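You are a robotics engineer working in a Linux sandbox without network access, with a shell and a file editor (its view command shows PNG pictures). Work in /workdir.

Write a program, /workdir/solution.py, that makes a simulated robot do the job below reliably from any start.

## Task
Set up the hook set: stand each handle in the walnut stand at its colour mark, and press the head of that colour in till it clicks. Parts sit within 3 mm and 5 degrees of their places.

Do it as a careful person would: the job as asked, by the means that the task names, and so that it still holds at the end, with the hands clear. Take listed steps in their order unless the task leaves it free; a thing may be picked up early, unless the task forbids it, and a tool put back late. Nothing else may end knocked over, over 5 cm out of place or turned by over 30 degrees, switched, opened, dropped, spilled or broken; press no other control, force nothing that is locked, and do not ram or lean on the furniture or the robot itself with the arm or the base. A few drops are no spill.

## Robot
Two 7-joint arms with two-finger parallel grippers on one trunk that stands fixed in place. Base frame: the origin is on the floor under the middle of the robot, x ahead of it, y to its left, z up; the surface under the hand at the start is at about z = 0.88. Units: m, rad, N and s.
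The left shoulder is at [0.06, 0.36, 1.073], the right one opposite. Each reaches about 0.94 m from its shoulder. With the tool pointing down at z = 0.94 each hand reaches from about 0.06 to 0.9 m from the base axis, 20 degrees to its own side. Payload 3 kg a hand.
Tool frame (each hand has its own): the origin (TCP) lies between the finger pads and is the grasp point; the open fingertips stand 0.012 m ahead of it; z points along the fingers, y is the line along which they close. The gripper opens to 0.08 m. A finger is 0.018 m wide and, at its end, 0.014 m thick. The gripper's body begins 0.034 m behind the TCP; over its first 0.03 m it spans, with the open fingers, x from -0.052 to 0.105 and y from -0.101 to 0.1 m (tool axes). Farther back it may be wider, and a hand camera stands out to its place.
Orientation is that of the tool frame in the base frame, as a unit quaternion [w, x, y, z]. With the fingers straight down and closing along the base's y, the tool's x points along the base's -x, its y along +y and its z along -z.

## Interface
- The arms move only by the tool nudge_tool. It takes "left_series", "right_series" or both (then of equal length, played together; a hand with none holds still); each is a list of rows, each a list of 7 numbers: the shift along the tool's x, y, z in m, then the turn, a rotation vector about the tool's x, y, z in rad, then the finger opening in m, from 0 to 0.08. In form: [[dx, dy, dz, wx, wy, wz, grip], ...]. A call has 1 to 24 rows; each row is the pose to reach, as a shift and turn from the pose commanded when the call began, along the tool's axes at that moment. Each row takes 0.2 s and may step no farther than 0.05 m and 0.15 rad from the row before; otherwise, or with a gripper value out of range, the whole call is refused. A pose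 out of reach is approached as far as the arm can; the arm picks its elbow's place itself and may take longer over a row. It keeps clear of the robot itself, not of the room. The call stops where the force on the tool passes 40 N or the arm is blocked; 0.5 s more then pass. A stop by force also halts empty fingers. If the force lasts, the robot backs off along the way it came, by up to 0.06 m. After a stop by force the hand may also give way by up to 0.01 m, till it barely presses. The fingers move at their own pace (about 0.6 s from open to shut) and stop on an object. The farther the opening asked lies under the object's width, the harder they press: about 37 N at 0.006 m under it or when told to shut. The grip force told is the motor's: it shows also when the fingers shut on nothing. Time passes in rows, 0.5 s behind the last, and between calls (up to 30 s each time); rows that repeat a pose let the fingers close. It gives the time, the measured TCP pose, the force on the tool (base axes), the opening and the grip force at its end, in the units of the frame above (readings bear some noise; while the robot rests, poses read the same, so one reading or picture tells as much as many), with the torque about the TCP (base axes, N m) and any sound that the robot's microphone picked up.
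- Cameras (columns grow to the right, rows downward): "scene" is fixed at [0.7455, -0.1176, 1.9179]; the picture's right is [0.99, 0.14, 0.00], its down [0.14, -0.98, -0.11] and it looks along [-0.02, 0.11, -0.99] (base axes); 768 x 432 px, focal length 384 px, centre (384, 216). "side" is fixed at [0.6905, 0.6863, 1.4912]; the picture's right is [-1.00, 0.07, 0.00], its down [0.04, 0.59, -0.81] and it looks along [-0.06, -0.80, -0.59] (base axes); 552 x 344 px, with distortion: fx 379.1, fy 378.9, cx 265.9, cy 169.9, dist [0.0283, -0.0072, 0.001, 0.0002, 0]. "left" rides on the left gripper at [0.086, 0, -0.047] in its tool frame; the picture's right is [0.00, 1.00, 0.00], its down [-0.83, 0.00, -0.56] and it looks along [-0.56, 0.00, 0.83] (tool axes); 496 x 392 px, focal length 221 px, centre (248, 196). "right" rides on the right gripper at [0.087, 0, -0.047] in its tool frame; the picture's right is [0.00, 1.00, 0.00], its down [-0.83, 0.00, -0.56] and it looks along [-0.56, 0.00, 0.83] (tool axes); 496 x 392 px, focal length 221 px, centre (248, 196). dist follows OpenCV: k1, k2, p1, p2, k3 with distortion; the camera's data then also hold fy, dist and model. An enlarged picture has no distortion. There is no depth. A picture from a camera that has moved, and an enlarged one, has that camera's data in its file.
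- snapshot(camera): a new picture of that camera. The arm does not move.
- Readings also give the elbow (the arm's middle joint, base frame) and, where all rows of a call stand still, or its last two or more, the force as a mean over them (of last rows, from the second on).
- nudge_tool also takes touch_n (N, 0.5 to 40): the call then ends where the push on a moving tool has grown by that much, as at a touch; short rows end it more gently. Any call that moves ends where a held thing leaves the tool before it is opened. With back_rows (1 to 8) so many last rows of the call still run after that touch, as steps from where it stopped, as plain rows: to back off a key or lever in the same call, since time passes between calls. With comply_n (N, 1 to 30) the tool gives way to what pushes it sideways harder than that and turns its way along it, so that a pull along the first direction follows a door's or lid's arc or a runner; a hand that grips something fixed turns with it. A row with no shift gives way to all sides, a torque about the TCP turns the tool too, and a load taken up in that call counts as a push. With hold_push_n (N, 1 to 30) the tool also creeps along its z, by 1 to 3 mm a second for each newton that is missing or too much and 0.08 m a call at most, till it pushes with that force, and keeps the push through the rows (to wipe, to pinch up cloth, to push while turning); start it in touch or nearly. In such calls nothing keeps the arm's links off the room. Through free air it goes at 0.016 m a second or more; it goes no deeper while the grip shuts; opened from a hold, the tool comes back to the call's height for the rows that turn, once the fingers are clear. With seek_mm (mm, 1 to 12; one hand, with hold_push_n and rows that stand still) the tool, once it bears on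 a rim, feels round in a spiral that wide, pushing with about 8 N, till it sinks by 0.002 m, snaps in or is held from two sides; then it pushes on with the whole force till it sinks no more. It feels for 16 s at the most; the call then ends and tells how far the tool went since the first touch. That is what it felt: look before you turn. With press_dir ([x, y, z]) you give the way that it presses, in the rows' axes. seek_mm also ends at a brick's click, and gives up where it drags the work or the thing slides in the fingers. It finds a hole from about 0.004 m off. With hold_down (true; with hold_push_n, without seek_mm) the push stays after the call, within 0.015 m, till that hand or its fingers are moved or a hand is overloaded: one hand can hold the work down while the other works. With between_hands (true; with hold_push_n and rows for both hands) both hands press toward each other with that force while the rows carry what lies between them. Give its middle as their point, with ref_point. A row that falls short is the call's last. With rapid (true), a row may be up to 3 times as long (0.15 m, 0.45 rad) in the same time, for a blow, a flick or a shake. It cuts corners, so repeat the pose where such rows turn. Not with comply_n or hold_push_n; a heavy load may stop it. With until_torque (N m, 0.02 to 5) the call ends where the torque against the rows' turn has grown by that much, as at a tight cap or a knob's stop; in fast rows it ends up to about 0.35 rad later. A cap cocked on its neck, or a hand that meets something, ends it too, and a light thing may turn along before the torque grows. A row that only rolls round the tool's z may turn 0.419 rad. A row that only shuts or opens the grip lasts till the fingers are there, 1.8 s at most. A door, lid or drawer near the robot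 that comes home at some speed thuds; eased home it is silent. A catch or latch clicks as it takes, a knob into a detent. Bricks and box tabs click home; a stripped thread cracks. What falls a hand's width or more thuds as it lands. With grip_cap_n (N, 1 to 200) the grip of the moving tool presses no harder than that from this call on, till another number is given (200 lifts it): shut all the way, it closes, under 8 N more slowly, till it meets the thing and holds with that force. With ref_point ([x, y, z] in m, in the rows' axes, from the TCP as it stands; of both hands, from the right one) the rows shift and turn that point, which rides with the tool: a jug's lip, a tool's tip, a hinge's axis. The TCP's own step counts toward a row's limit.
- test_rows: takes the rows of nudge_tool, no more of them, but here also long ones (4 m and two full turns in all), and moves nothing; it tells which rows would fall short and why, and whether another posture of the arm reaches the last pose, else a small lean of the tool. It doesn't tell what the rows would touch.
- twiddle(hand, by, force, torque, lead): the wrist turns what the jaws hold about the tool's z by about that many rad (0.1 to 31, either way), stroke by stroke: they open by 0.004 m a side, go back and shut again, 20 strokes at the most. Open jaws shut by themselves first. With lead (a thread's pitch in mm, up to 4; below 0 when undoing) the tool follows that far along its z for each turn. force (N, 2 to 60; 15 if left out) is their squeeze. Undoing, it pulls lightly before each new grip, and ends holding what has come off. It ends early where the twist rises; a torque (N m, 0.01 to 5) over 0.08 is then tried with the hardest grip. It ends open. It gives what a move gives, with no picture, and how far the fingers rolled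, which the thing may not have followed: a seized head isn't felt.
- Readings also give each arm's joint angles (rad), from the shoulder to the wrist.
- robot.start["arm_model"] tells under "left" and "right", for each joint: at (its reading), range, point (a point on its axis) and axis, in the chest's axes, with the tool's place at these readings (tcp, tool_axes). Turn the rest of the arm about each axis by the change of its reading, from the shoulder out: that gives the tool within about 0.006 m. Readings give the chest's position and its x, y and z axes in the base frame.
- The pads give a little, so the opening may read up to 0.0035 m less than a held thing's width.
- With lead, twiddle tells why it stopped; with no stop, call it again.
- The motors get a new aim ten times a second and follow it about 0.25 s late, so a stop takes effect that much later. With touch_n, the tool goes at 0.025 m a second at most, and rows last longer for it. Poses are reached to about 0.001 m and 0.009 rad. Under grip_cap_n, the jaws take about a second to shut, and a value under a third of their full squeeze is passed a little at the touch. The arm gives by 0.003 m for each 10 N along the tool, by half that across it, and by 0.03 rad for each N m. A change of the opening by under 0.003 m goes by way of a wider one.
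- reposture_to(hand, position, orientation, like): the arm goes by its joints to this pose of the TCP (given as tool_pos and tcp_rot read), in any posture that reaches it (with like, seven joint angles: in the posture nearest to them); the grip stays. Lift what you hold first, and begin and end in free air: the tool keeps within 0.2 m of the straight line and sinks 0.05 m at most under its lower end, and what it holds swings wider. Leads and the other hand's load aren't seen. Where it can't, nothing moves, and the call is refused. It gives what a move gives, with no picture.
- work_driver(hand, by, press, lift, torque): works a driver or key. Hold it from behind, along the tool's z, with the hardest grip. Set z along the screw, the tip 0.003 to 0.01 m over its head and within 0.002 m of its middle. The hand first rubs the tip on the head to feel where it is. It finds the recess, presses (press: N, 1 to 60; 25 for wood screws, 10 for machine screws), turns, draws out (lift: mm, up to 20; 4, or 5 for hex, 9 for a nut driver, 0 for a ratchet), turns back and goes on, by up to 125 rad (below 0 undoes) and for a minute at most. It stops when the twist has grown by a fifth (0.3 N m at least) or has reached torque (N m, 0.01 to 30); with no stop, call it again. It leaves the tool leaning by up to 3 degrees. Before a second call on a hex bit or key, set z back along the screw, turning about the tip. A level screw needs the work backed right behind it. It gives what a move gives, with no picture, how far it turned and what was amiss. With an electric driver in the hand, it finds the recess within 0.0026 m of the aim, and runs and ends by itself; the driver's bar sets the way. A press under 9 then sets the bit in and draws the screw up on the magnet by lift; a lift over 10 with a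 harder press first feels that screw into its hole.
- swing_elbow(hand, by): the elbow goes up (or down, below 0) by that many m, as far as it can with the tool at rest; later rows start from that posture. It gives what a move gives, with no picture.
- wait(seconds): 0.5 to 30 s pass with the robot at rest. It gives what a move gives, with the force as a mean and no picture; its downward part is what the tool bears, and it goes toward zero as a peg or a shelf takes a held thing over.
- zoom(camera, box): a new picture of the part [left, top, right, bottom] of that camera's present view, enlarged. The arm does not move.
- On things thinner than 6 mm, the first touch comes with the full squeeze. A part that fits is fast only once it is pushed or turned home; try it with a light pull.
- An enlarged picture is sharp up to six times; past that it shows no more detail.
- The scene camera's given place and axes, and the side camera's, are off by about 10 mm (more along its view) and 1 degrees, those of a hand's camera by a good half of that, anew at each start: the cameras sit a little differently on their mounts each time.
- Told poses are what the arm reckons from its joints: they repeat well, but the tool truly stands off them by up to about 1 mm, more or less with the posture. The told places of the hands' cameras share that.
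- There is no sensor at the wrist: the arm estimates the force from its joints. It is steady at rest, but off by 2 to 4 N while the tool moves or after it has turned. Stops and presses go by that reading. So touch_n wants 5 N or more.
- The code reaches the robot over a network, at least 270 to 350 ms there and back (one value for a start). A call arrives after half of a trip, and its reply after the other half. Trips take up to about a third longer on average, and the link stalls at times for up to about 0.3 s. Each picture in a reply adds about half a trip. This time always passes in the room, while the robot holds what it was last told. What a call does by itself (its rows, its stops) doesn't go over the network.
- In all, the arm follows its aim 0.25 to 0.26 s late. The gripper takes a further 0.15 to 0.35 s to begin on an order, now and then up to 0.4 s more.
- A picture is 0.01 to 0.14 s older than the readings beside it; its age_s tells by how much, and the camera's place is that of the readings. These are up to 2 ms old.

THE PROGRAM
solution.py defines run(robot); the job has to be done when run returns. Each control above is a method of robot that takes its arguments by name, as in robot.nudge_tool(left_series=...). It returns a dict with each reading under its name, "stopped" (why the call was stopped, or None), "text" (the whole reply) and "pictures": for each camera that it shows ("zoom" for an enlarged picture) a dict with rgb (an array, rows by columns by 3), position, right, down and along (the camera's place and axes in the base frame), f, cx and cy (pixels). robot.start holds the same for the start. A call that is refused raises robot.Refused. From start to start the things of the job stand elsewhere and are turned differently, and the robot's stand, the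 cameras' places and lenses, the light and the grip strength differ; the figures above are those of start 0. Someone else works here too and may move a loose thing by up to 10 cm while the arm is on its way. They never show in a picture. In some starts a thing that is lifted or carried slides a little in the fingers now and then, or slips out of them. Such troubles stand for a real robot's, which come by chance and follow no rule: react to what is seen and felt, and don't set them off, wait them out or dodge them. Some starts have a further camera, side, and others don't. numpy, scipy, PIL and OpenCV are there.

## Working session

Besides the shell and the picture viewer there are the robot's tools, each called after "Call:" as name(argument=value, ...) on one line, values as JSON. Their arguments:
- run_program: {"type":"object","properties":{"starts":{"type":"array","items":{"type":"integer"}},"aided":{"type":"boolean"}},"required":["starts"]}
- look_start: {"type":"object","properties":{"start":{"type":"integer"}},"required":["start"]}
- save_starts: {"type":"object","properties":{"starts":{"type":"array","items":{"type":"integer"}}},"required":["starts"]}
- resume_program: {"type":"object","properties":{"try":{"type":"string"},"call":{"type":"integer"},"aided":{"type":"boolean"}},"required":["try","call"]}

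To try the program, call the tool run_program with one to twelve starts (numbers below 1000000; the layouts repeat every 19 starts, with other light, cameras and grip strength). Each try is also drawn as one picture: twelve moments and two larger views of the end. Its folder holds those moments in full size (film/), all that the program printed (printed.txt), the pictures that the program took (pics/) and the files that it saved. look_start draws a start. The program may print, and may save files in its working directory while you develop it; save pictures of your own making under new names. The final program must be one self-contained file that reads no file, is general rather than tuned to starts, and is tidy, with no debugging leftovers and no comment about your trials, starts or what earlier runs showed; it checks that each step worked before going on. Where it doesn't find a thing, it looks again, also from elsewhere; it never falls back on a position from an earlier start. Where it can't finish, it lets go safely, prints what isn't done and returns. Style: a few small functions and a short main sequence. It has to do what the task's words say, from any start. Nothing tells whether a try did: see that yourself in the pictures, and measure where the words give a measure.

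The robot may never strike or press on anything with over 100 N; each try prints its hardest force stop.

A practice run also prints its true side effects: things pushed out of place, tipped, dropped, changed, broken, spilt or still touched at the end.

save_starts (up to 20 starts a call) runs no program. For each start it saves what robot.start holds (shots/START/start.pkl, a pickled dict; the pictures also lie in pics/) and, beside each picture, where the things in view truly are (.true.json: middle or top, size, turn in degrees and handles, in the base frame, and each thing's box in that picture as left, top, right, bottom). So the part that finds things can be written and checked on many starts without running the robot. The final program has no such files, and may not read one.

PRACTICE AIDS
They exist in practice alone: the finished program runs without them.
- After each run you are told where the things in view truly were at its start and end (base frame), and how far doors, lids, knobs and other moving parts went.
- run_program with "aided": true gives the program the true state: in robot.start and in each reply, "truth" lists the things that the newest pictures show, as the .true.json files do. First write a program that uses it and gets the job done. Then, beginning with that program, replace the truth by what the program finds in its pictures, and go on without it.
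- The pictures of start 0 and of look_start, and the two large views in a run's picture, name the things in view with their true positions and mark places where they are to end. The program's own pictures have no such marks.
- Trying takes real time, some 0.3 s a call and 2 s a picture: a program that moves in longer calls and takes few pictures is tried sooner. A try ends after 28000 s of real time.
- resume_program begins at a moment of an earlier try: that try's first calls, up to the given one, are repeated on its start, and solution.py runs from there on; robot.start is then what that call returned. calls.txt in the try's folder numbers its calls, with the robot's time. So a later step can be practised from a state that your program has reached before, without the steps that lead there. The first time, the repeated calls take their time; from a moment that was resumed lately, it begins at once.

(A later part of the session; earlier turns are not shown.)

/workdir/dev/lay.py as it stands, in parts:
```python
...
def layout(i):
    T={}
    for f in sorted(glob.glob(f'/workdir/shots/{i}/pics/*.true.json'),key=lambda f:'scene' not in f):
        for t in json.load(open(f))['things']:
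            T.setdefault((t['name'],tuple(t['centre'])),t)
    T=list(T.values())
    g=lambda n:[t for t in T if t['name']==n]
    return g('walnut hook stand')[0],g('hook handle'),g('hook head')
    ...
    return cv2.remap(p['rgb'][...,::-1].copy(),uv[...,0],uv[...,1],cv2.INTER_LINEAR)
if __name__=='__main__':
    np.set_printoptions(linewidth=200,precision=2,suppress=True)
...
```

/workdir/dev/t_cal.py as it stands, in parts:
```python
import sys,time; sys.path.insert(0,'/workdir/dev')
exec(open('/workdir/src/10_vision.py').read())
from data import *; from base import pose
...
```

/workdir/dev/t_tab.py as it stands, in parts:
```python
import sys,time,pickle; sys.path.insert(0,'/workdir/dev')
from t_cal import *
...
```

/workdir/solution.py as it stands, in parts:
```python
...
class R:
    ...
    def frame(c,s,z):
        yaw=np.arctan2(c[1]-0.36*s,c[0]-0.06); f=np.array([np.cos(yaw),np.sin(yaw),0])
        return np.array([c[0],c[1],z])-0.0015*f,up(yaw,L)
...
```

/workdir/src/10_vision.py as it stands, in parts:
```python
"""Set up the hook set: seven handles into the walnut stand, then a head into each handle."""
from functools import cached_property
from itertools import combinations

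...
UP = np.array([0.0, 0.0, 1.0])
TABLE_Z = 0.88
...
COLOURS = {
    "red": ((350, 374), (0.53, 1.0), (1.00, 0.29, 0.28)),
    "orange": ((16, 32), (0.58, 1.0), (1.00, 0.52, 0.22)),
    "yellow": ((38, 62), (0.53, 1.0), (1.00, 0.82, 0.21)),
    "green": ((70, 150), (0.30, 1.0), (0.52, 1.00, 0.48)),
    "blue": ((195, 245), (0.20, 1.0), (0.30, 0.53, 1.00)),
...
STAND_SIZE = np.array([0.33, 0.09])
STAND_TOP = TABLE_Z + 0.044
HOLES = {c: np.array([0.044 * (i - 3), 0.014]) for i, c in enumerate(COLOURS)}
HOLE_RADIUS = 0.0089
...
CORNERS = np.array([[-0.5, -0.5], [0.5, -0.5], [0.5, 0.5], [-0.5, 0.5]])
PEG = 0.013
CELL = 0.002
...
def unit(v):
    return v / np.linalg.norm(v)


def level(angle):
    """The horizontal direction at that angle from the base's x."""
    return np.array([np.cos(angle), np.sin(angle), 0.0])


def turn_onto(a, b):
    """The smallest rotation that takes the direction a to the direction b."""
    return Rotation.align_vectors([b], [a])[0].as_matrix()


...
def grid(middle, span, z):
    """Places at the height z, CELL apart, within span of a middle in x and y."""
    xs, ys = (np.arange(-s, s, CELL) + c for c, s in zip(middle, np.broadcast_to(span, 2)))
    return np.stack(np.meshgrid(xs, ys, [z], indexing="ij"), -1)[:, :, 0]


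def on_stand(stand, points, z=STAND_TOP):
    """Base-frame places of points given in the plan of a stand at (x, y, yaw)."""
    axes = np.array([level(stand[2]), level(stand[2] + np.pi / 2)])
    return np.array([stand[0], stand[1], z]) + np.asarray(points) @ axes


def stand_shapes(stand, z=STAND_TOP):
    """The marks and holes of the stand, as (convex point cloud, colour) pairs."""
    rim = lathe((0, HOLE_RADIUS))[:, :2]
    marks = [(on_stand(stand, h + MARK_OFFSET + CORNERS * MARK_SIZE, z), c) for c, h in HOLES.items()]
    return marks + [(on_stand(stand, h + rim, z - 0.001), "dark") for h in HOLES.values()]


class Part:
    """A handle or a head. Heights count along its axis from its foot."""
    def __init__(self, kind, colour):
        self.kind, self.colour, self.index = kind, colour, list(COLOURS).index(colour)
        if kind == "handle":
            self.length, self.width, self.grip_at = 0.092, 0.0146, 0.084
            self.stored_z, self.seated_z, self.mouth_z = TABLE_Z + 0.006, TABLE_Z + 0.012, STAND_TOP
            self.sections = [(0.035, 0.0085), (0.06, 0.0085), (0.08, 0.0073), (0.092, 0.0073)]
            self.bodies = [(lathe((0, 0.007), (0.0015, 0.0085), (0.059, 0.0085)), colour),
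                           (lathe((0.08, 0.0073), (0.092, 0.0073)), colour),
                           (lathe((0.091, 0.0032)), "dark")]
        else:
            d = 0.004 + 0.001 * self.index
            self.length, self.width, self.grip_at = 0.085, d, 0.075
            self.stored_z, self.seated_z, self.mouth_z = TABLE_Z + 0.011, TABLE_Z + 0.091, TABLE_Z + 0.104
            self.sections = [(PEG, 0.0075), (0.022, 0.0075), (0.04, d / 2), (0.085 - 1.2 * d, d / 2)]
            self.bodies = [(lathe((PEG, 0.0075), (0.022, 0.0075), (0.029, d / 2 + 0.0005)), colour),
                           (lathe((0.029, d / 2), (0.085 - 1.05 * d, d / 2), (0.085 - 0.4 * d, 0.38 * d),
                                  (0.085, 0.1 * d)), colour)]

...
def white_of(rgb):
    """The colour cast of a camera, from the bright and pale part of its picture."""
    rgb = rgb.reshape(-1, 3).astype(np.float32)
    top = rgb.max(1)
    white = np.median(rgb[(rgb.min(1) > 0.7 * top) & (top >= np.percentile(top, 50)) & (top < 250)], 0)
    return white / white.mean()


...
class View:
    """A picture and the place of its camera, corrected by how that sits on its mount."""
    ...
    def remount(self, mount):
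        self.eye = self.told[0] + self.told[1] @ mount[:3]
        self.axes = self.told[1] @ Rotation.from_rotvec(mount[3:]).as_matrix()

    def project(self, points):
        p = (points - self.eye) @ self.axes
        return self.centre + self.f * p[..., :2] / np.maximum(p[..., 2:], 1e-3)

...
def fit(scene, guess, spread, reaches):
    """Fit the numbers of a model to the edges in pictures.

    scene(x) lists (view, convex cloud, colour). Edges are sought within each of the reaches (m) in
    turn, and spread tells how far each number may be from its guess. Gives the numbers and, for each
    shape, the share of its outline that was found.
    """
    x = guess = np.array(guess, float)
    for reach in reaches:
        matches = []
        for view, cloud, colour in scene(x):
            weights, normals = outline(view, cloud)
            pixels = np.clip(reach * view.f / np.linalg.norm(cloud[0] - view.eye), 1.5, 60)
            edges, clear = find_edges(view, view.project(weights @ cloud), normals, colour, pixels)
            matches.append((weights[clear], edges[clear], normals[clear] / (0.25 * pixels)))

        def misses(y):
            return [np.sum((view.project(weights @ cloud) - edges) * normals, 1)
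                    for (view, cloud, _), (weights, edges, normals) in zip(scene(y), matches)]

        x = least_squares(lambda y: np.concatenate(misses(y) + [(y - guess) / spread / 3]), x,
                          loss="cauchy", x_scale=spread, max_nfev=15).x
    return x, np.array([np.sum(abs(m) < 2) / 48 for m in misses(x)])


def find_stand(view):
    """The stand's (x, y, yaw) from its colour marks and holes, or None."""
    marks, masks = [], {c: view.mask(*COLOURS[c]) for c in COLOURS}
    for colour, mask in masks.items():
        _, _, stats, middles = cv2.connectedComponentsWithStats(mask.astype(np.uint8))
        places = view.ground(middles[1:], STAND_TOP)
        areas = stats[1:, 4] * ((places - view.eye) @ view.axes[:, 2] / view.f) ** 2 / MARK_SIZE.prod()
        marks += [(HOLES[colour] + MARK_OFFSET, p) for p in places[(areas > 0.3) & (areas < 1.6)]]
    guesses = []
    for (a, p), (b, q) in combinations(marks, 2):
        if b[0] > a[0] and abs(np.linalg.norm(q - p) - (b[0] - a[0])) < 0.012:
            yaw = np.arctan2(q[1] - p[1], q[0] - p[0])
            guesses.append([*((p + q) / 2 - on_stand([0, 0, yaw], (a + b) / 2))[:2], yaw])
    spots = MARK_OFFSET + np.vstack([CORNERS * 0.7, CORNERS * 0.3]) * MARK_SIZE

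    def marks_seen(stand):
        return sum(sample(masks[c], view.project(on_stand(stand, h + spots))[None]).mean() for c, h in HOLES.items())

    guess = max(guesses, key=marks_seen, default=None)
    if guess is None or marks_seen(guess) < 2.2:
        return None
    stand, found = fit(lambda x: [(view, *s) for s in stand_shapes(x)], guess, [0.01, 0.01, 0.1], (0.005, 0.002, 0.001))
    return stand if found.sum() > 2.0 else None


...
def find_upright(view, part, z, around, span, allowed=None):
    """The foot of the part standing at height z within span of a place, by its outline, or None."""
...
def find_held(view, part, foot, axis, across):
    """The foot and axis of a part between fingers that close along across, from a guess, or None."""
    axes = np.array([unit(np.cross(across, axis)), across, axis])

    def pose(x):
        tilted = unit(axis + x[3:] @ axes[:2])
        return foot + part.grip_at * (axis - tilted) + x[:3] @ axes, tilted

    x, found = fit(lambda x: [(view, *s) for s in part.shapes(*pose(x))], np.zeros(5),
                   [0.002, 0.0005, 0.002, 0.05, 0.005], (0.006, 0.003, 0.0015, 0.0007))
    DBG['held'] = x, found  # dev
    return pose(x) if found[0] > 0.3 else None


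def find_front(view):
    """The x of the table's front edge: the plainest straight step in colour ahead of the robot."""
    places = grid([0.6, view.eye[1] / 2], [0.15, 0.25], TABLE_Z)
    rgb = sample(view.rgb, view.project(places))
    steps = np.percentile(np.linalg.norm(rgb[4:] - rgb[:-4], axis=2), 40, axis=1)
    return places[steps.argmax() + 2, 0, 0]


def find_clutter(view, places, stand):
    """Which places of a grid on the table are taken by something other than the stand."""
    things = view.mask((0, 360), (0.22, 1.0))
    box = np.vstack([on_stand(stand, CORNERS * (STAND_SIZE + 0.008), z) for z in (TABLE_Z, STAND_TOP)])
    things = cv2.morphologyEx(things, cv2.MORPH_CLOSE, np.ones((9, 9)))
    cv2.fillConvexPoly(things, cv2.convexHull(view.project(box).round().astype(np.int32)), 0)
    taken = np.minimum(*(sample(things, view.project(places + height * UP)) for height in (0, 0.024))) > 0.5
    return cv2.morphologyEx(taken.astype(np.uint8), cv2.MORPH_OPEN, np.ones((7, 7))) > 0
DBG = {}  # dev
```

View /tmp/a.png

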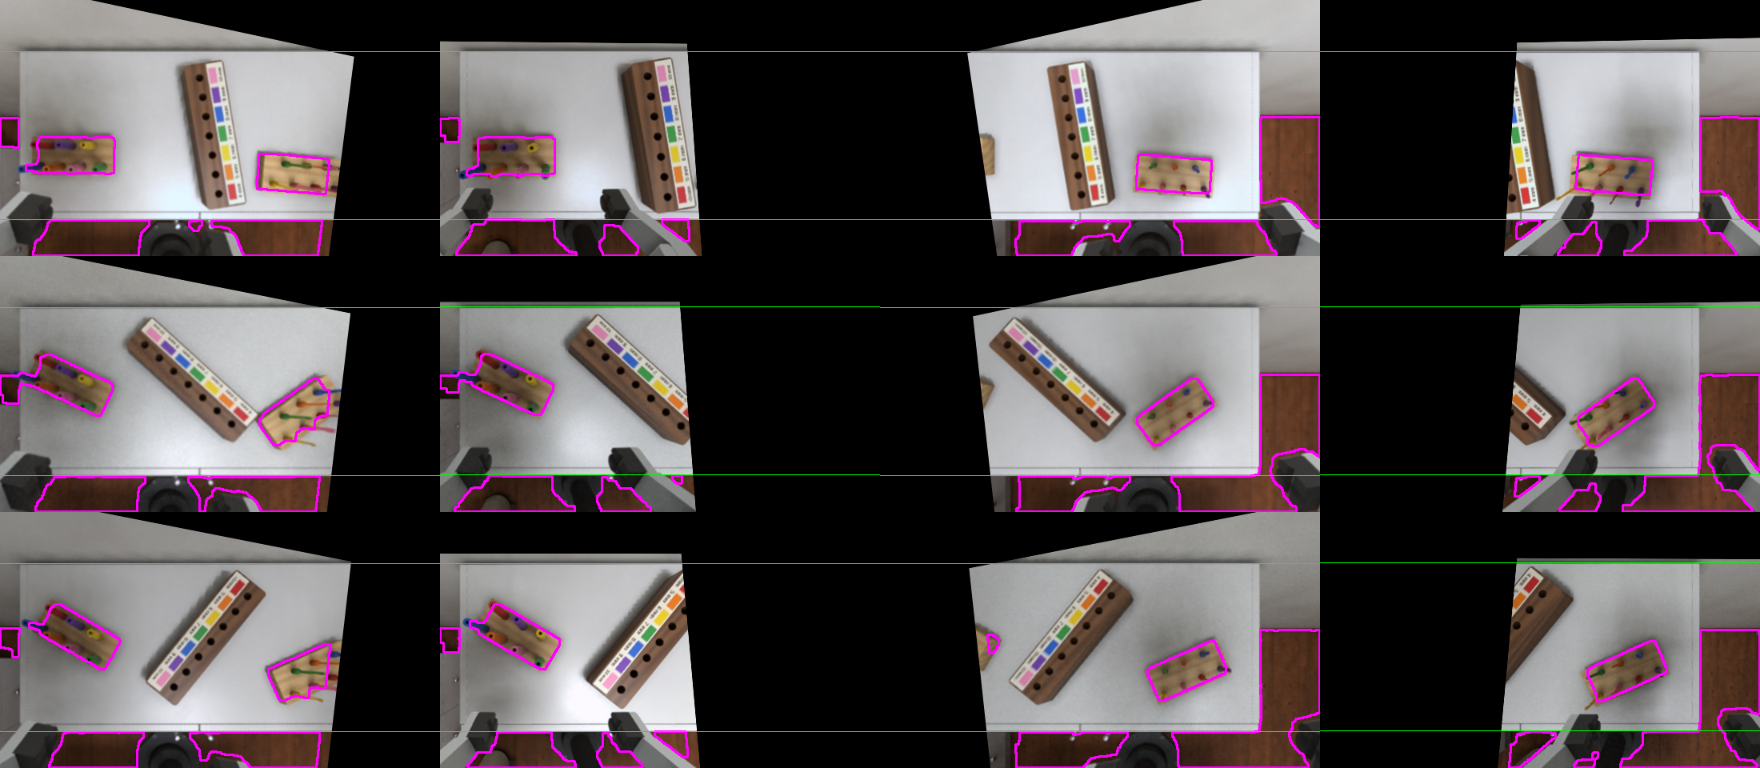

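```bash
cd /workdir && python - <<'E'
s=open('src/10_vision.py').read()
old=s[s.index('def on_stand('):s.index('def stand_shapes')]
s=s.replace(old,'''def on_stand(stand, points, z=STAND_TOP):
    """Base-frame places of points given in the plan of a stand at (x, y, yaw)."""
    (x, y, yaw), (u, v) = np.moveaxis(stand, -1, 0), np.moveaxis(points, -1, 0)
    cos, sin = np.cos(yaw), np.sin(yaw)
    return np.stack(np.broadcast_arrays(x + u * cos - v * sin, y + u * sin + v * cos, z), -1)


''')
s=s.replace("on_stand([0, 0, yaw], (a + b) / 2)","on_stand(np.array([0, 0, yaw]), (a + b) / 2)").replace("guesses.append([*((p + q) / 2 - on_stand(np.array([0, 0, yaw]), (a + b) / 2))[:2], yaw])","middle = (p + q) / 2 - on_stand(yaw * UP, (a + b) / 2)\n            guesses.append(np.append(middle[:2], yaw))")
s=s.replace('''    box = np.vstack([on_stand(stand, CORNERS * (STAND_SIZE + 0.008), z) for z in (TABLE_Z, STAND_TOP)])
''','''    box = np.vstack([on_stand(stand, CORNERS * (STAND_SIZE + 0.008), z) for z in (TABLE_Z, STAND_TOP)]
                    + [on_stand(stand, HOLES["green"] + CORNERS * [0.29, 0.02], HOOK_TOP)])
''').replace("HOLES = {","HANDLE_TOP = TABLE_Z + 0.104\nHOOK_TOP = TABLE_Z + 0.176\nHOLES = {",1).replace("TABLE_Z + 0.091, TABLE_Z + 0.104","HANDLE_TOP - PEG, HANDLE_TOP")
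s=s.replace("[0.002, 0.0005, 0.002, 0.05, 0.005], (0.006, 0.003, 0.0015, 0.0007))","[0.0005, 0.0003, 0.0001, 0.03, 0.005], (0.004, 0.002, 0.001, 0.0005))")
s=s.replace('''def find_front(''','''def find_socket(view, handle, guess):
    """The middle of a seated handle's top, near a guess, or None."""
    xy, found = fit(lambda x: [(view, *s) for s in handle.shapes(np.append(x, handle.seated_z))[1:]], guess[:2],
                    [0.003, 0.003], (0.004, 0.002, 0.001, 0.0005))
    DBG['socket'] = found  # dev
    return np.append(xy, HANDLE_TOP) if found[1] > 0.5 else None


def find_front(''')
open('src/10_vision.py','w').write(s)
E
cat > src/20_arm.py <<'E'


# ---------------------------------------------------------------- the arms

LEAN = np.radians(30)  # of the fingers: the palm then clears the neighbours and the camera looks down
REACH = 0.865  # from the shoulder, in plan
POSTURE = [0.0, 0.2, 0.0, 1.8, 0.0, 0.7, -3.1]
MOST_ROWS = 24


class Trouble(Exception):
    """A step has not worked."""


def facing(yaw, lean=LEAN):
    """The tool's axes with the fingers leaning from straight down toward yaw, the camera ahead of them."""
    return Rotation.from_euler("ZY", [yaw, -lean]).as_matrix() @ np.diag([1.0, -1.0, -1.0])


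def turn_between(a, b):
    """The rotation vector, in the axes a, that takes them to the axes b."""
    return Rotation.from_matrix(a.T @ b).as_rotvec()


class Arm:
    """One arm, its camera and what it holds."""

    def __init__(self, robot, hand):
        self.robot, self.hand = robot, hand
        self.side = 1 if hand == "left" else -1
        self.shoulder = np.array([0.06, 0.36 * self.side, 1.073])
        self.parking = np.array([0.66, 0.42 * self.side, 1.22]), facing(0.0)
        self.opening, self.held = 0.08, None
        self.white, self.mount, self.frame = None, np.zeros(6), None
        self.read(robot.start)

    def read(self, reply):
        self.pos = np.array(reply[f"{self.hand}_tool_pos"])
        self.axes = Rotation.from_quat(np.roll(reply[f"{self.hand}_tcp_rot"], -1)).as_matrix()
        self.gap = reply[f"{self.hand}_finger_gap"]
        self.stopped, self.text = reply.get("stopped"), reply.get("text", "")

    def distance(self, places):
        return np.linalg.norm((places - self.shoulder)[..., :2], axis=-1)

    def bearing(self, places):
        return np.arctan2(places[..., 1] - self.shoulder[1], places[..., 0] - self.shoulder[0])

    def reposture(self, pos, axes):
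        orientation = np.roll(Rotation.from_matrix(axes).as_quat(), 1)
        self.read(self.robot.reposture_to(hand=self.hand, position=pos.tolist(), orientation=orientation.tolist(),
                                          like=POSTURE))

    def move(self, *poses, step=0.045, **options):
        """Go straight from pose to pose and let the arm settle. Tells whether nothing stopped it."""
        path = [(self.pos, self.axes)]
        for pos, axes in poses:
            begin, turned = path[-1]
            turn = turn_between(turned, axes)
            rows = 1 + int(max(np.linalg.norm(pos - begin) / step, np.linalg.norm(turn) / 0.12))
            path += [(begin + k * (pos - begin), turned @ Rotation.from_rotvec(k * turn).as_matrix())
                     for k in np.minimum(np.arange(1, rows + 3) / rows, 1)]
        for i in range(0, len(path) - 1, MOST_ROWS):
            begin, turned = path[i]
            rows = [np.r_[(pos - begin) @ turned, turn_between(turned, axes), self.opening].tolist()
                    for pos, axes in path[i + 1:i + 1 + MOST_ROWS]]
            self.read(self.robot.nudge_tool(**{f"{self.hand}_series": rows}, **options))
            if self.stopped:
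                return False
        return True

    def shift(self, by, **options):
        return self.move((self.pos + by, self.axes), **options)

    def go(self, *poses, **options):
        """A move through free air."""
        if not self.move(*poses, **options):
            raise Trouble(self.stopped)

    def travel(self, pos, axes, height):
        """Go up, over with the TCP at that height at least, and down."""
        over = [(np.append(p[:2], height), a) for p, a in ((self.pos, self.axes), (pos, axes)) if p[2] < height - 0.003]
        self.go(*over, (pos, axes))

    def grip(self, opening):
        self.opening = opening
        self.shift(np.zeros(3))

    def snapshot(self):
        picture = self.robot.snapshot(camera=self.hand)["pictures"][self.hand]
        if self.white is None:
            self.white = white_of(picture["rgb"])
        self.frame = View(picture, self.white, self.mount), self.pos, self.axes
        return self.frame[0]

    def zoom(self, points, margin):
        """An enlarged view of these points, with a margin (m) around them."""
        view, pos, axes = self.frame
        view.remount(self.mount)
        around = np.array(points)[:, None] + margin * np.vstack([np.eye(3), -np.eye(3)])
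        uv = view.project(pos + (around.reshape(-1, 3) - self.pos) @ self.axes @ axes.T)
        size = np.array(view.rgb.shape[1::-1])
        box = np.r_[np.clip(uv.min(0), 0, size - 40), np.clip(uv.max(0), 40, size)].round().astype(int)
        picture = self.robot.zoom(camera=self.hand, box=box.tolist())["pictures"]["zoom"]
        return View(picture, self.white, self.mount)

    def hold(self, foot, axis):
        """Note where the part in the fingers has its foot and its axis at present."""
        self.held = (foot - self.pos) @ self.axes, axis @ self.axes

    def load(self):
        """The held part's foot and axis in the base frame."""
        return self.pos + self.axes @ self.held[0], self.axes @ self.held[1]

    def standing(self, foot):
        """The pose in which the held part stands upright on that place."""
        axes = facing(self.bearing(foot))
        axes = turn_onto(axes @ self.held[1], UP) @ axes
        return foot - axes @ self.held[0], axes
E
cat > src/30_bench.py <<'E'


# ---------------------------------------------------------------- the bench

TABLE_DEPTH = 0.42
# Poses for seeing the stand from several sides: ahead, outward, height, outward yaw, lean.
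VIEWPOINTS = [(-0.02, -0.02, 1.09, -0.5, LEAN), (-0.04, 0.08, 1.10, 0.4, LEAN), (-0.08, -0.10, 1.10, -0.9, LEAN),
              (-0.12, -0.02, 1.09, -0.3, 1.0), (-0.02, 0.08, 1.12, -0.3, 0.2), (-0.06, 0.15, 1.24, -0.2, LEAN)]


class Bench:
    """The arms, and what is known of the things before them."""

    def __init__(self, robot):
        self.robot = robot
        self.arms = {"handle": Arm(robot, "left"), "head": Arm(robot, "right")}
        self.parts = {(kind, colour): Part(kind, colour) for kind in self.arms for colour in COLOURS}
        self.stand = self.home = self.front = None
        self.seated, self.seen = set(), {}

    def colours(self, kind, seated):
        return [c for c in COLOURS if (self.parts[kind, c] in self.seated) == seated]

    def mouth(self, part):
        return on_stand(self.stand, HOLES[part.colour], part.mouth_z)

    def clear_z(self):
        """A height that is above everything on the table."""
        return (HOOK_TOP if self.colours("head", True) else HANDLE_TOP) + 0.016

    def travel(self, arm, pos, axes):
        """Take an arm and its load over everything to a pose, with the other arm out of the way."""
        for other in self.arms.values():
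            if other is not arm:
                self.park(other)
        hang = max(arm.pos[2] - arm.load()[0][2], 0.02) if arm.held else 0.02
        arm.travel(pos, axes, self.clear_z() + hang)

    def park(self, arm):
        if np.linalg.norm(arm.pos - arm.parking[0]) > 0.02:
            arm.travel(*arm.parking, self.clear_z() + 0.02)

    def overviews(self, arm):
        """Pictures of the table from one place after another, beginning on the arm's own side."""
        for x, outward, z, yaw in ((0.70, 0.22, 1.22, -0.1), (0.74, 0.36, 1.16, 0.2), (0.68, 0.0, 1.22, -0.4)):
            self.travel(arm, np.array([x, outward * arm.side, z]), facing(yaw * arm.side))
            yield arm.snapshot()

    def see_stand(self, arm, dragged=False):
        """Find the stand anew. Where someone else has moved it, that is its place from now on."""
        for view in chain([arm.snapshot()], self.overviews(arm)):
            stand = find_stand(view)
            if stand is not None:
                if self.stand is None or not dragged and apart(stand, self.stand) > 0.02:
                    self.home = stand
                    note('home', stand)  # dev
                self.stand = stand
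                return view
        raise Trouble("the stand is not to be seen")

    def beside_stand(self, places):
        """Which places are on the table and not under the stand."""
        offsets = places - on_stand(self.stand, np.zeros(2))
        along, across = offsets @ level(self.stand[2]), offsets @ level(self.stand[2] + np.pi / 2)
        return ((abs(along) > STAND_SIZE[0] / 2) | (abs(across) > STAND_SIZE[1] / 2)) & (places[..., 0] > self.front)


def apart(a, b):
    """How far the corners of two stands are from each other at most."""
    return np.linalg.norm(on_stand(a, CORNERS * STAND_SIZE) - on_stand(b, CORNERS * STAND_SIZE), axis=1).max()


def fit_mount(views, mount, stand):
    """How a camera sits on its mount, such that all its views agree on the stand; None if they don't."""
    def scene(x):
        for view in views:
            view.remount(x[:6])
        shapes = stand_shapes(x[6:9], x[9])
        return [(view, *shape) for view in views for shape in shapes]

    x, found = fit(scene, np.r_[mount, stand, STAND_TOP], [0.005] * 3 + [0.01] * 3 + [0.02, 0.02, 0.1, 0.003],
                   (0.01, 0.005, 0.002, 0.001))
    shares = found.reshape(len(views), -1).mean(1)
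    note('mount', x[:6] * 1000, x[6:], shares)  # dev
    return x[:6] if shares.min() > 0.25 else None


def calibrate(bench, arm):
    """Look at the stand from several sides, to learn the true place of the arm's camera."""
    for _ in range(3):
        bench.travel(arm, np.array([0.70, 0.15 * arm.side, 1.2]), facing(-0.2 * arm.side))
        bench.see_stand(arm)
        middle = on_stand(bench.stand, np.zeros(2), 0.0)
        middle -= level(arm.bearing(middle)) * max(arm.distance(middle) - 0.78, 0)
        views = []
        for ahead, outward, height, yaw, lean in VIEWPOINTS:
            arm.go((middle + [ahead, outward * arm.side, height], facing(yaw * arm.side, lean)))
            views.append(arm.snapshot())
        mount = fit_mount(views, arm.mount, bench.stand)
        if mount is not None:
            arm.mount, bench.stand = mount, None
            bench.front = find_front(bench.see_stand(arm))
            note('front', bench.front)  # dev
            return
    raise Trouble(f"the {arm.hand} camera's views of the stand do not agree")


def get_ready(bench):
    for arm in bench.arms.values():
        arm.reposture(*arm.parking)
    for kind in ("head", "handle"):
        calibrate(bench, bench.arms[kind])
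E
cat > src/40_parts.py <<'E'


# ---------------------------------------------------------------- moving the parts

def locate(bench, arm, part):
    """Look over the table for a part, and note all of its kind that stand in their block."""
    for view in bench.overviews(arm):
        for other in (bench.parts[part.kind, c] for c in bench.colours(part.kind, False)):
            foot = find_upright(view, other, other.stored_z, [0.8, 0.25 * arm.side], [0.26, 0.35], bench.beside_stand)
            if foot is not None:
                bench.seen[other] = foot
        if part in bench.seen:
            return
    raise Trouble("it is not to be seen")


def take(bench, arm, part, foot, yaw):
    """Grip the top of a part that stands at about that place."""
    offset = part.grip_at * UP - 0.0015 * level(yaw)
    arm.opening = 0.034
    bench.travel(arm, foot + offset + 0.05 * UP, facing(yaw))
    foot = find_upright(arm.zoom([foot, foot + part.length * UP], 0.03), part, foot[2], foot, 0.03)
    note('take', part, foot, DBG.get('spot'), DBG.get('found'))  # dev
    if foot is None:
        raise Trouble("it is not where it was seen")
    arm.opening = part.width + 0.014
    arm.go((foot + offset + 0.03 * UP, facing(yaw)))
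    arm.go((foot + offset, facing(yaw)), step=0.005, touch_n=10)
    arm.grip(0.0)
    note('gap', arm.gap)  # dev
    if not -0.003 < arm.gap - part.width < 0.002:
        gap = arm.gap
        let_go(bench, arm, part)
        raise Trouble(f"the fingers shut to {gap * 1000:.1f} mm")
    arm.hold(foot - arm.axes[:, 1] * ((foot - arm.pos) @ arm.axes[:, 1]), UP)


def let_go(bench, arm, part):
    arm.grip(part.width + 0.012)
    arm.held = None
    arm.shift(0.035 * UP, step=0.012)


def fetch(bench, arm, part):
    """Draw a part out of its block. Gives the place where it stood."""
    if part not in bench.seen:
        locate(bench, arm, part)
    foot = bench.seen.pop(part)
    take(bench, arm, part, foot, arm.bearing(foot))
    foot = arm.load()[0]
    arm.go((arm.pos + 0.03 * UP, arm.axes), step=0.012)
    return foot


def see_load(arm, part, *also):
    """Measure how the part sits in the fingers. Gives the view, which also shows these places."""
    foot, axis = arm.load()
    view = arm.zoom([foot, foot + part.length * axis, *also], 0.02)
    pose = find_held(view, part, foot, axis, arm.axes[:, 1])
    note('held', part, DBG['held'][0] * 1000, DBG['held'][1], pose and pose[0] + pose[1] * part.length / 2)  # dev
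    if pose is not None:
        arm.hold(*pose)
    return view


def aim(bench, arm, part):
    """Carry the part over its hole or socket. Gives the middle of that as seen from there."""
    for _ in range(4):
        mouth = bench.mouth(part)
        if arm.distance(mouth) > REACH + 0.025:
            raise Trouble("its place is out of reach")
        over = max(bench.clear_z() - part.mouth_z, 0.075) * UP
        bench.travel(arm, *arm.standing(mouth + over))
        bench.see_stand(arm)
        if np.linalg.norm(arm.load()[0] - over - bench.mouth(part)) > 0.03:
            continue
        mouth = bench.mouth(part)
        view = see_load(arm, part, mouth)
        if part.kind == "head":
            mouth = find_socket(view, bench.parts["handle", part.colour], mouth)
            note('socket', mouth if mouth is None else (mouth - bench.mouth(part)) * 1000, DBG['socket'])  # dev
        if mouth is not None and arm.load()[1] @ UP > np.cos(0.05):
            return mouth
    raise Trouble("it does not come in line with its place")


def press(arm, to_z, force, step):
    """Lower the held part toward a height till it bears with that force. Gives how far above it stays."""
    arm.shift((to_z - 0.002 - force / 1000 - arm.load()[0][2]) * UP, step=step, touch_n=force)
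    note('press', force, (arm.load()[0][2] - to_z) * 1000, bool(arm.stopped), 'snap' in arm.text)  # dev
    return arm.load()[0][2] - to_z


def insert(arm, part, mouth):
    """Lower the part into that mouth and push it home. Tells whether it is home."""
    pose = arm.standing(mouth + 0.006 * UP)
    arm.go((np.append(pose[0][:2], arm.pos[2]), pose[1]), pose, step=0.02)
    if np.linalg.norm((arm.pos - pose[0])[:2]) > 0.0004:
        arm.go(pose)
    note('over', (arm.load()[0] - mouth) * 1000)  # dev
    if part.kind == "handle":
        return press(arm, part.seated_z, 8, 0.004) < 0.004
    left, clicked = press(arm, part.seated_z, 7, 0.002), "snap" in arm.text
    if left < PEG - 0.002:
        left, clicked = press(arm, part.seated_z, 20, 0.003), clicked or "snap" in arm.text
    return clicked and left < 0.004


def install(bench, part):
    arm = bench.arms[part.kind]
    fetch(bench, arm, part)
    for _ in range(4):
        if insert(arm, part, aim(bench, arm, part)):
            bench.seated.add(part)
            let_go(bench, arm, part)
            return
        arm.go((arm.pos + 0.02 * UP, arm.axes), step=0.01)
    raise Trouble("it does not go in")
E
cat > src/50_stand.py <<'E'


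# ---------------------------------------------------------------- moving the stand

GYRATION = 0.14  # how the stand's friction is spread, which sets how a pull off its middle turns it
RIM = STAND_SIZE * np.vstack([np.linspace(a, b, n, endpoint=False)
                              for a, b, n in zip(CORNERS, np.roll(CORNERS, -1, 0), (16, 4, 16, 4))])


def pulled(stands, hole, shifts):
    """Where stands slide to when that hole is pulled by small shifts."""
    lever = on_stand(stands * UP, hole)[..., :2]
    yaws = stands[..., 2:] + ((lever[..., :1] * shifts[..., 1:] - lever[..., 1:] * shifts[..., :1])
                              / (GYRATION ** 2 + hole @ hole))
    return np.concatenate([stands[..., :2] + lever + shifts - on_stand(yaws * UP, hole)[..., :2], yaws], -1)


def wrapped(angle):
    return (angle + np.pi) % (2 * np.pi) - np.pi


def grip_yaw(bench, arm, colour, stands):
    """The yaw at which the arm can grip that seated handle with all hooks ahead of the palm, else nan."""
    place = on_stand(stands, HOLES[colour])
    yaw = bearing = arm.bearing(place)
    sides = {HOLES[c][0] < HOLES[colour][0] for c in bench.colours("head", True)}
    for side in sides:
        toward = stands[..., 2] + np.pi * side
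        yaw = wrapped(toward + np.clip(wrapped(bearing - toward), -1.15, 1.15))
    return np.where((arm.distance(place) < REACH + 0.02) & (abs(yaw - bearing) < 0.45) & (len(sides) < 2), yaw, np.nan)


def survey(bench):
    """Look at what else is on the table. Gives a grid of places and how far each is from such things."""
    places, taken = grid([0.75, 0.0], [0.35, 0.5], TABLE_Z), False
    for arm in bench.arms.values():
        arm.opening = 0.08
        bench.park(arm)
    for arm in bench.arms.values():
        taken = taken | find_clutter(arm.snapshot(), places, bench.stand)
    taken &= places[..., 0] > bench.front + 0.006
    return places, CELL * cv2.distanceTransform((~taken).astype(np.uint8), cv2.DIST_L2, 5)


def room(bench, places, distances, stands):
    """How far stands are from touching a thing or the wall, or from hanging too far over the edge."""
    rims = on_stand(stands[..., None, :], RIM)
    cells = np.clip((rims - places[0, 0])[..., :2] / CELL, 0, np.array(distances.shape) - 1).astype(int)
    return np.min([distances[cells[..., 0], cells[..., 1]].min(-1),
                   bench.front + TABLE_DEPTH - rims[..., 0].max(-1), stands[..., 0] - bench.front - 0.04], 0)


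def plan_pull(bench, flaw, places, distances):
    """The first of up to three pulls that lessen flaw(stands) most, as (arm, colour, stand after it), or None."""
    grips = [(arm, c) for arm in bench.arms.values() for c in bench.colours("handle", True)
             if c in bench.colours("head", False)]
    ways = 0.01 * np.array([level(a)[:2] for a in np.arange(24) * np.pi / 12])
    least = np.clip(room(bench, places, distances, bench.stand) - 0.002, 0.003, 0.015)
    # A plan is a row: the stand at its end, its effort, its first grip and the stand after its first pull.
    plans = np.r_[bench.stand, 0, -1, bench.stand][None]
    for depth in range(3):
        longer = [plans]
        for number, (arm, colour) in enumerate(grips):
            rows = plans[np.isfinite(grip_yaw(bench, arm, colour, plans[:, :3]))]
            rows, shifts = np.repeat(rows, len(ways), 0), np.tile(ways, (len(rows), 1))
            rows[:, 3] += 0.02
            for _ in range(12):
                stands = pulled(rows[:, :3], HOLES[colour], shifts)
                first = rows[:, 4:] if depth else np.c_[np.full(len(rows), number), stands]
                free = np.isfinite(grip_yaw(bench, arm, colour, stands)) & (room(bench, places, distances, stands) > least)
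                rows, shifts = np.c_[stands, rows[:, 3] + 0.001 + 0.0002 * depth, first][free], shifts[free]
                longer.append(rows)
        plans = np.vstack(longer)
        plans = plans[np.argsort(flaw(plans[:, :3]) + plans[:, 3])]
        plans = plans[np.sort(np.unique((plans[:, :3] / [0.03, 0.03, 0.2]).round(), axis=0, return_index=True)[1])[:40]]
    return (*grips[int(plans[0, 4])], plans[0, 5:]) if plans[0, 4] >= 0 else None


def pull(bench, arm, colour, goal):
    """Slide the stand toward a goal by the seated handle of that colour."""
    handle = bench.parts["handle", colour]
    foot = on_stand(bench.stand, HOLES[colour], handle.seated_z)
    way = on_stand(goal, HOLES[colour], handle.seated_z) - foot
    take(bench, arm, handle, foot, grip_yaw(bench, arm, colour, bench.stand))
    lifted, axes = arm.pos + 0.003 * UP, facing(grip_yaw(bench, arm, colour, goal))
    give = 0.006 * unit(way)
    if arm.move((lifted, arm.axes), (lifted + way + give, axes), step=0.005, touch_n=20):
        arm.shift(-give)
    note('pull', arm.hand, colour, bench.stand, way, goal, arm.stopped)  # dev
    let_go(bench, arm, handle)
    arm.shift(0.1 * UP - 0.02 * level(arm.bearing(arm.pos)))
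    bench.see_stand(arm, dragged=True)
    note('pulled', bench.stand, bench.stand - goal)  # dev


def beyond_reach(bench, arm, colours, stands, margin=0.0):
    """For each of these holes, by how much it is too far from the arm or too near the table's edge."""
    holes = on_stand(stands[..., None, :], np.array([HOLES[c] for c in colours]))
    return np.maximum(np.maximum(arm.distance(holes) - REACH, bench.front + 0.005 - holes[..., 0]) + margin, 0)


def astray(bench, stands, margin=0.0):
    """By how much stands are out of the stand's own place."""
    shift = np.linalg.norm((stands - bench.home)[..., :2], axis=-1)
    turn = abs(wrapped(stands[..., 2] - bench.home[2]))
    return np.maximum(np.stack([shift - 0.04, 0.1 * turn - 0.035], -1) + margin, 0)


def slide_stand(bench, faults, enough):
    """Slide the stand so as to lessen faults(stands, margin), till enough(faults) or no pull helps."""
    def flaw(stands):
        return np.sum(faults(stands, 0.012) * 3 + 0.05 * (faults(stands, 0.004) > 0), -1)

    for _ in range(8):
        if enough(faults(bench.stand, 0.0)):
            return
        plan = plan_pull(bench, flaw, *survey(bench))
        if plan is None:
            return
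        pull(bench, *plan)
E
cat > src/60_job.py <<'E'


# ---------------------------------------------------------------- the job

def next_handle(bench, colours):
    """The farthest of these holes that is in reach, after drawing the stand nearer where none is."""
    arm = bench.arms["handle"]
    if bench.colours("handle", True):
        slide_stand(bench, partial(beyond_reach, bench, arm, colours), lambda faults: faults.min() == 0)
    return min(colours, key=lambda c: (beyond_reach(bench, arm, [c], bench.stand)[0],
                                       -arm.distance(on_stand(bench.stand, HOLES[c]))))


def next_head(bench, colours):
    """The next of these sockets from the far end, brought in reach.

    The stand goes back to its place as soon as the rest can be reached there: it is slid by a bare handle.
    """
    arm = bench.arms["head"]
    hooks = bench.colours("head", True)
    at_home = {c: arm.distance(on_stand(bench.home, HOLES[c])) for c in COLOURS}
    end = max(hooks or COLOURS, key=lambda c: (abs(HOLES[c][0]), at_home[c]))
    colours = sorted(colours, key=lambda c: abs(HOLES[c][0] - HOLES[end][0]))
    far = list(takewhile(lambda c: at_home[c] > REACH + 0.008, colours[:-1]))
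    if far:
        slide_stand(bench, partial(beyond_reach, bench, arm, far[:1] * 3 + far), lambda faults: faults[0] == 0)
    else:
        def faults(stands, margin):
            return np.concatenate([beyond_reach(bench, arm, colours[:1] + colours, stands, margin),
                                   astray(bench, stands, margin)], -1)

        slide_stand(bench, faults, lambda faults: faults.max() == 0)
    return colours[0]


def install_all(bench, kind, choose):
    failures = Counter()
    while colours := [c for c in bench.colours(kind, False) if failures[c] < 3]:
        colour = colours[0]
        try:
            colour = choose(bench, colours)
            install(bench, bench.parts[kind, colour])
        except Trouble as trouble:
            print(f"{colour} {kind}: {trouble}")
            failures[colour] += 1
            for arm in bench.arms.values():
                if arm.held:
                    if arm.gap > 0.002:
                        raise
                    arm.held = None
                    arm.snapshot()
                    bench.robot.snapshot(camera='scene')
                    failures[colour] += 3


def run(robot):
    bench = Bench(robot)
    try:
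        get_ready(bench)
        install_all(bench, "handle", next_handle)
        install_all(bench, "head", next_head)
    except Trouble as trouble:
        print(trouble)
    for arm in bench.arms.values():
        bench.park(arm)
    print('not done:', [str(p) for p in bench.parts.values() if p not in bench.seated])
E
sed -i 's/^from functools import cached_property/from collections import Counter\nfrom functools import cached_property, partial/; s/^from itertools import combinations/from itertools import chain, combinations, takewhile/' src/10_vision.py
cat > dev/log.py <<'E'

# ---- development wrapper ----
import json as _json, time as _time, traceback as _tb
np.set_printoptions(precision=4,suppress=True,linewidth=250)
_L=[None]
def note(*a): print('#%d'%(_L[0].n if _L[0] else 0),*[round(float(x),4) if isinstance(x,(float,np.floating)) else x for x in a])
class _Logged:
    def __init__(s, robot):
        s._r=robot; s.start=robot.start; s.Refused=robot.Refused; s.n=0; s.f=open('log.jsonl','w'); s._put('start',{},robot.start); _L[0]=s
    def _put(s,name,kw,x):
        s.truth=x.get('truth')
        extra=[l for l in x.get('text','').split('\n') if l and not l.startswith(('left_','right_','chest','time'))] if name not in('start','snapshot','zoom') else []
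        s.f.write(_json.dumps({'n':s.n,'call':name,'kw':kw,**{k:v for k,v in x.items() if k not in('pictures','text','arm_model')},'extra':extra,'npic':len(x.get('pictures',{}))},default=lambda o:o.tolist())+'\n'); s.f.flush()
    def __getattr__(s,name):
        def call(**kw):
            s.n+=1
            x=getattr(s._r,name)(**kw); s._put(name,kw,x); return x
        return call
_run=run
def run(robot):
    try: _run(_Logged(robot))
    except Exception: print('CRASH',_tb.format_exc())
    finally: print('cpu',_time.process_time()); print(' '*3000)
E
cat > build.sh <<'E'
#!/bin/bash
# build.sh dev|final
cd /workdir
if [ "$1" = final ]; then cat src/*.py | grep -v '# dev$' > solution.py; else cat src/*.py dev/log.py > solution.py; fi
python -c "import solution"
E
chmod +x build.sh; ./build.sh dev
cat > dev/t_plan.py <<'E'
import sys,time,pickle; sys.path.insert(0,'/workdir/dev'); sys.path.insert(0,'/workdir')
import solution as S, numpy as np, cv2
from solution import *
from lay import layout
class Rb: pass
def block(T):
    P=np.array([t['centre'][:2] for t in T],np.float32); (c,wh,a)=cv2.minAreaRect(P*1000)
    a=np.radians(a+(0 if wh[0]>wh[1] else 90)); return np.array([c[0]/1000,c[1]/1000,a])
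def sim(i,seed):
    rng=np.random.default_rng(seed*100+i)
    r=Rb(); r.start=pickle.load(open(f'/workdir/shots/{i}/start.pkl','rb')); b=Bench(r)
    s,ha,he=layout(i); b.stand=np.array([*s['centre'][:2],np.radians(s['yaw'])])
    p=r.start['pictures']['scene']; v=View(p,white_of(p['rgb']),np.zeros(6)); st=find_stand(v)
    b.front=FR[i] if i in FR else find_front(v)+(0 if st is None else b.stand[0]-st[0])
    places=grid([.75,0],[.35,.5],TABLE_Z); m=np.ones(places.shape[:2],np.uint8)
    for B in (block(ha),block(he)): cv2.fillConvexPoly(m,((on_stand(B,CORNERS*[.19,.09])-places[0,0])[:,1::-1]/CELL).round().astype(np.int32),0)
    D=CELL*cv2.distanceTransform(m,cv2.DIST_L2,5)
    if seed:
        for _ in range(200):
            c=b.stand+np.r_[rng.uniform(.04,.1)*level(rng.uniform(0,7))[:2],rng.uniform(-.3,.3)]
            if room(b,places,D,c)>.01 and on_stand(c,RIM)[:,0].min()>b.front: b.stand=c;break
    b.home=b.stand.copy(); log=[]; mr=[room(b,places,D,b.stand)]
    S.survey=lambda b:(places,D)
    def pull(b,arm,c,goal):
        d=np.linalg.norm(on_stand(goal,HOLES[c])-on_stand(b.stand,HOLES[c]))
        log.append('[%s%d %d]'%(arm.hand[0].upper(),list(COLOURS).index(c),round(d*100))); b.stand=goal+rng.normal(0,[.003,.003,.02+.3*d]); mr.append(room(b,places,D,b.stand))
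    S.pull=pull
    for kind,ch in (('handle',next_handle),('head',next_head)):
        while cs:=b.colours(kind,False):
            c=ch(b,cs); e=beyond_reach(b,b.arms[kind],[c],b.stand)[0]; log.append(str(list(COLOURS).index(c))+('(%s%d)'%('!!' if e>.025 else '',e*1000) if e else '')); b.seated.add(b.parts[kind,c])
        log.append('|')
    print(i,seed,'front %.3f'%b.front,b.home.round(2),''.join(log),'off %.3f %.0f'%(np.linalg.norm((b.stand-b.home)[:2]),np.degrees(wrapped(b.stand[2]-b.home[2]))),'room %.3f %.3f'%(mr[0],min(mr)),flush=True)
FR={}
if __name__=='__main__':
  for seed in eval(sys.argv[1]):
    for i in (eval(sys.argv[2]) if len(sys.argv)>2 else range(19)): sim(i,seed)
E
time python dev/t_plan.py [0]
```

```text
0 0 front 0.570 [ 0.79 -0.06 -1.08] 3210[R3 12]654|[R3 10]6543210| off 0.018 4 room 0.020 0.020
1 0 front 0.619 [ 0.86 -0.06  0.  ] 210[L2 12]543[R5 5]6|[L3 2]654[R2 12][R0 5]3210| off 0.026 11 room 0.014 0.014
2 0 front 0.577 [ 0.8  -0.02  2.9 ] 3456[R6 12]012|0[L5 10]123456| off 0.031 9 room 0.030 0.030
3 0 front 0.569 [ 0.84  0.06 -1.34] 3210[L3 8]654|[L3 4]012345[R6 5]6| off 0.092 7 room 0.042 0.024
4 0 front 0.569 [0.82 0.05 0.82] 6543210|[R3 12]654[L3 10]3210| off 0.023 6 room 0.027 0.008
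5 0 front 0.570 [0.8  0.05 2.46] 23456[R4 8]01|0[R5 6]123456| off 0.023 -2 room 0.033 0.033
6 0 front 0.565 [0.9  0.02 1.75] 56[L6 12]234[L2 3]01|[L1 12][R2 12][L6 3]654321[R0 5]0| off 0.097 6 room 0.008 0.008
7 0 front 0.567 [0.84 0.06 1.43] 0123456|[L5 10]6543[R2 9][R0 6]210| off 0.023 11 room 0.039 0.032
8 0 front 0.604 [0.78 0.08 3.  ] 23456[R3 6]01|[R2 4]012[L3 8]3456| off 0.024 -4 room 0.069 0.041
9 0 front 0.624 [ 0.81  0.09 -0.93] 43210[L3 7]65|654321[L0 8][L0 12][L0 11][R0 2]0| off 0.026 4 room 0.056 0.032
10 0 front 0.575 [ 0.88 -0.02 -1.59] 0(7)[L0 12]321[L2 12]654|0123456| off 0.174 34 room 0.034 0.024
11 0 front 0.571 [ 0.78  0.05 -2.86] 123456[L1 5]0|[R3 7]01[L3 9]23456| off 0.026 8 room 0.041 0.021
12 0 front 0.573 [0.78 0.03 0.16] 543210[R4 5]6|[R4 9]65[R3 9]43210| off 0.027 1 room 0.045 0.045
13 0 front 0.583 [0.8  0.08 0.84] 6543210|[R2 4][L2 11]654[R3 12]3210| off 0.020 -7 room 0.021 0.021
14 0 front 0.576 [ 0.76 -0.02 -0.7 ] 43210[R4 8]65|[R6 5]6543210| off 0.035 1 room 0.062 0.062
15 0 front 0.569 [ 0.79 -0.06 -2.98] 3456[L3 11]012|0[L3 9]123456| off 0.025 3 room 0.031 0.031
16 0 front 0.595 [ 0.87  0.03 -1.48] 10[L1 11]432[R2 10]65|0123456| off 0.163 33 room 0.045 0.022
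17 0 front 0.573 [ 0.8   0.04 -2.58] 23456[L2 4]01|[R5 10]012[R4 11]3456| off 0.028 0 room 0.031 0.020
18 0 front 0.564 [0.8  0.03 2.06] 23456[R2 6]01|[L4 3]0123456| off 0.031 -6 room 0.043 0.032
real	0m32.007s
user	0m31.493s
sys	0m0.708s
```

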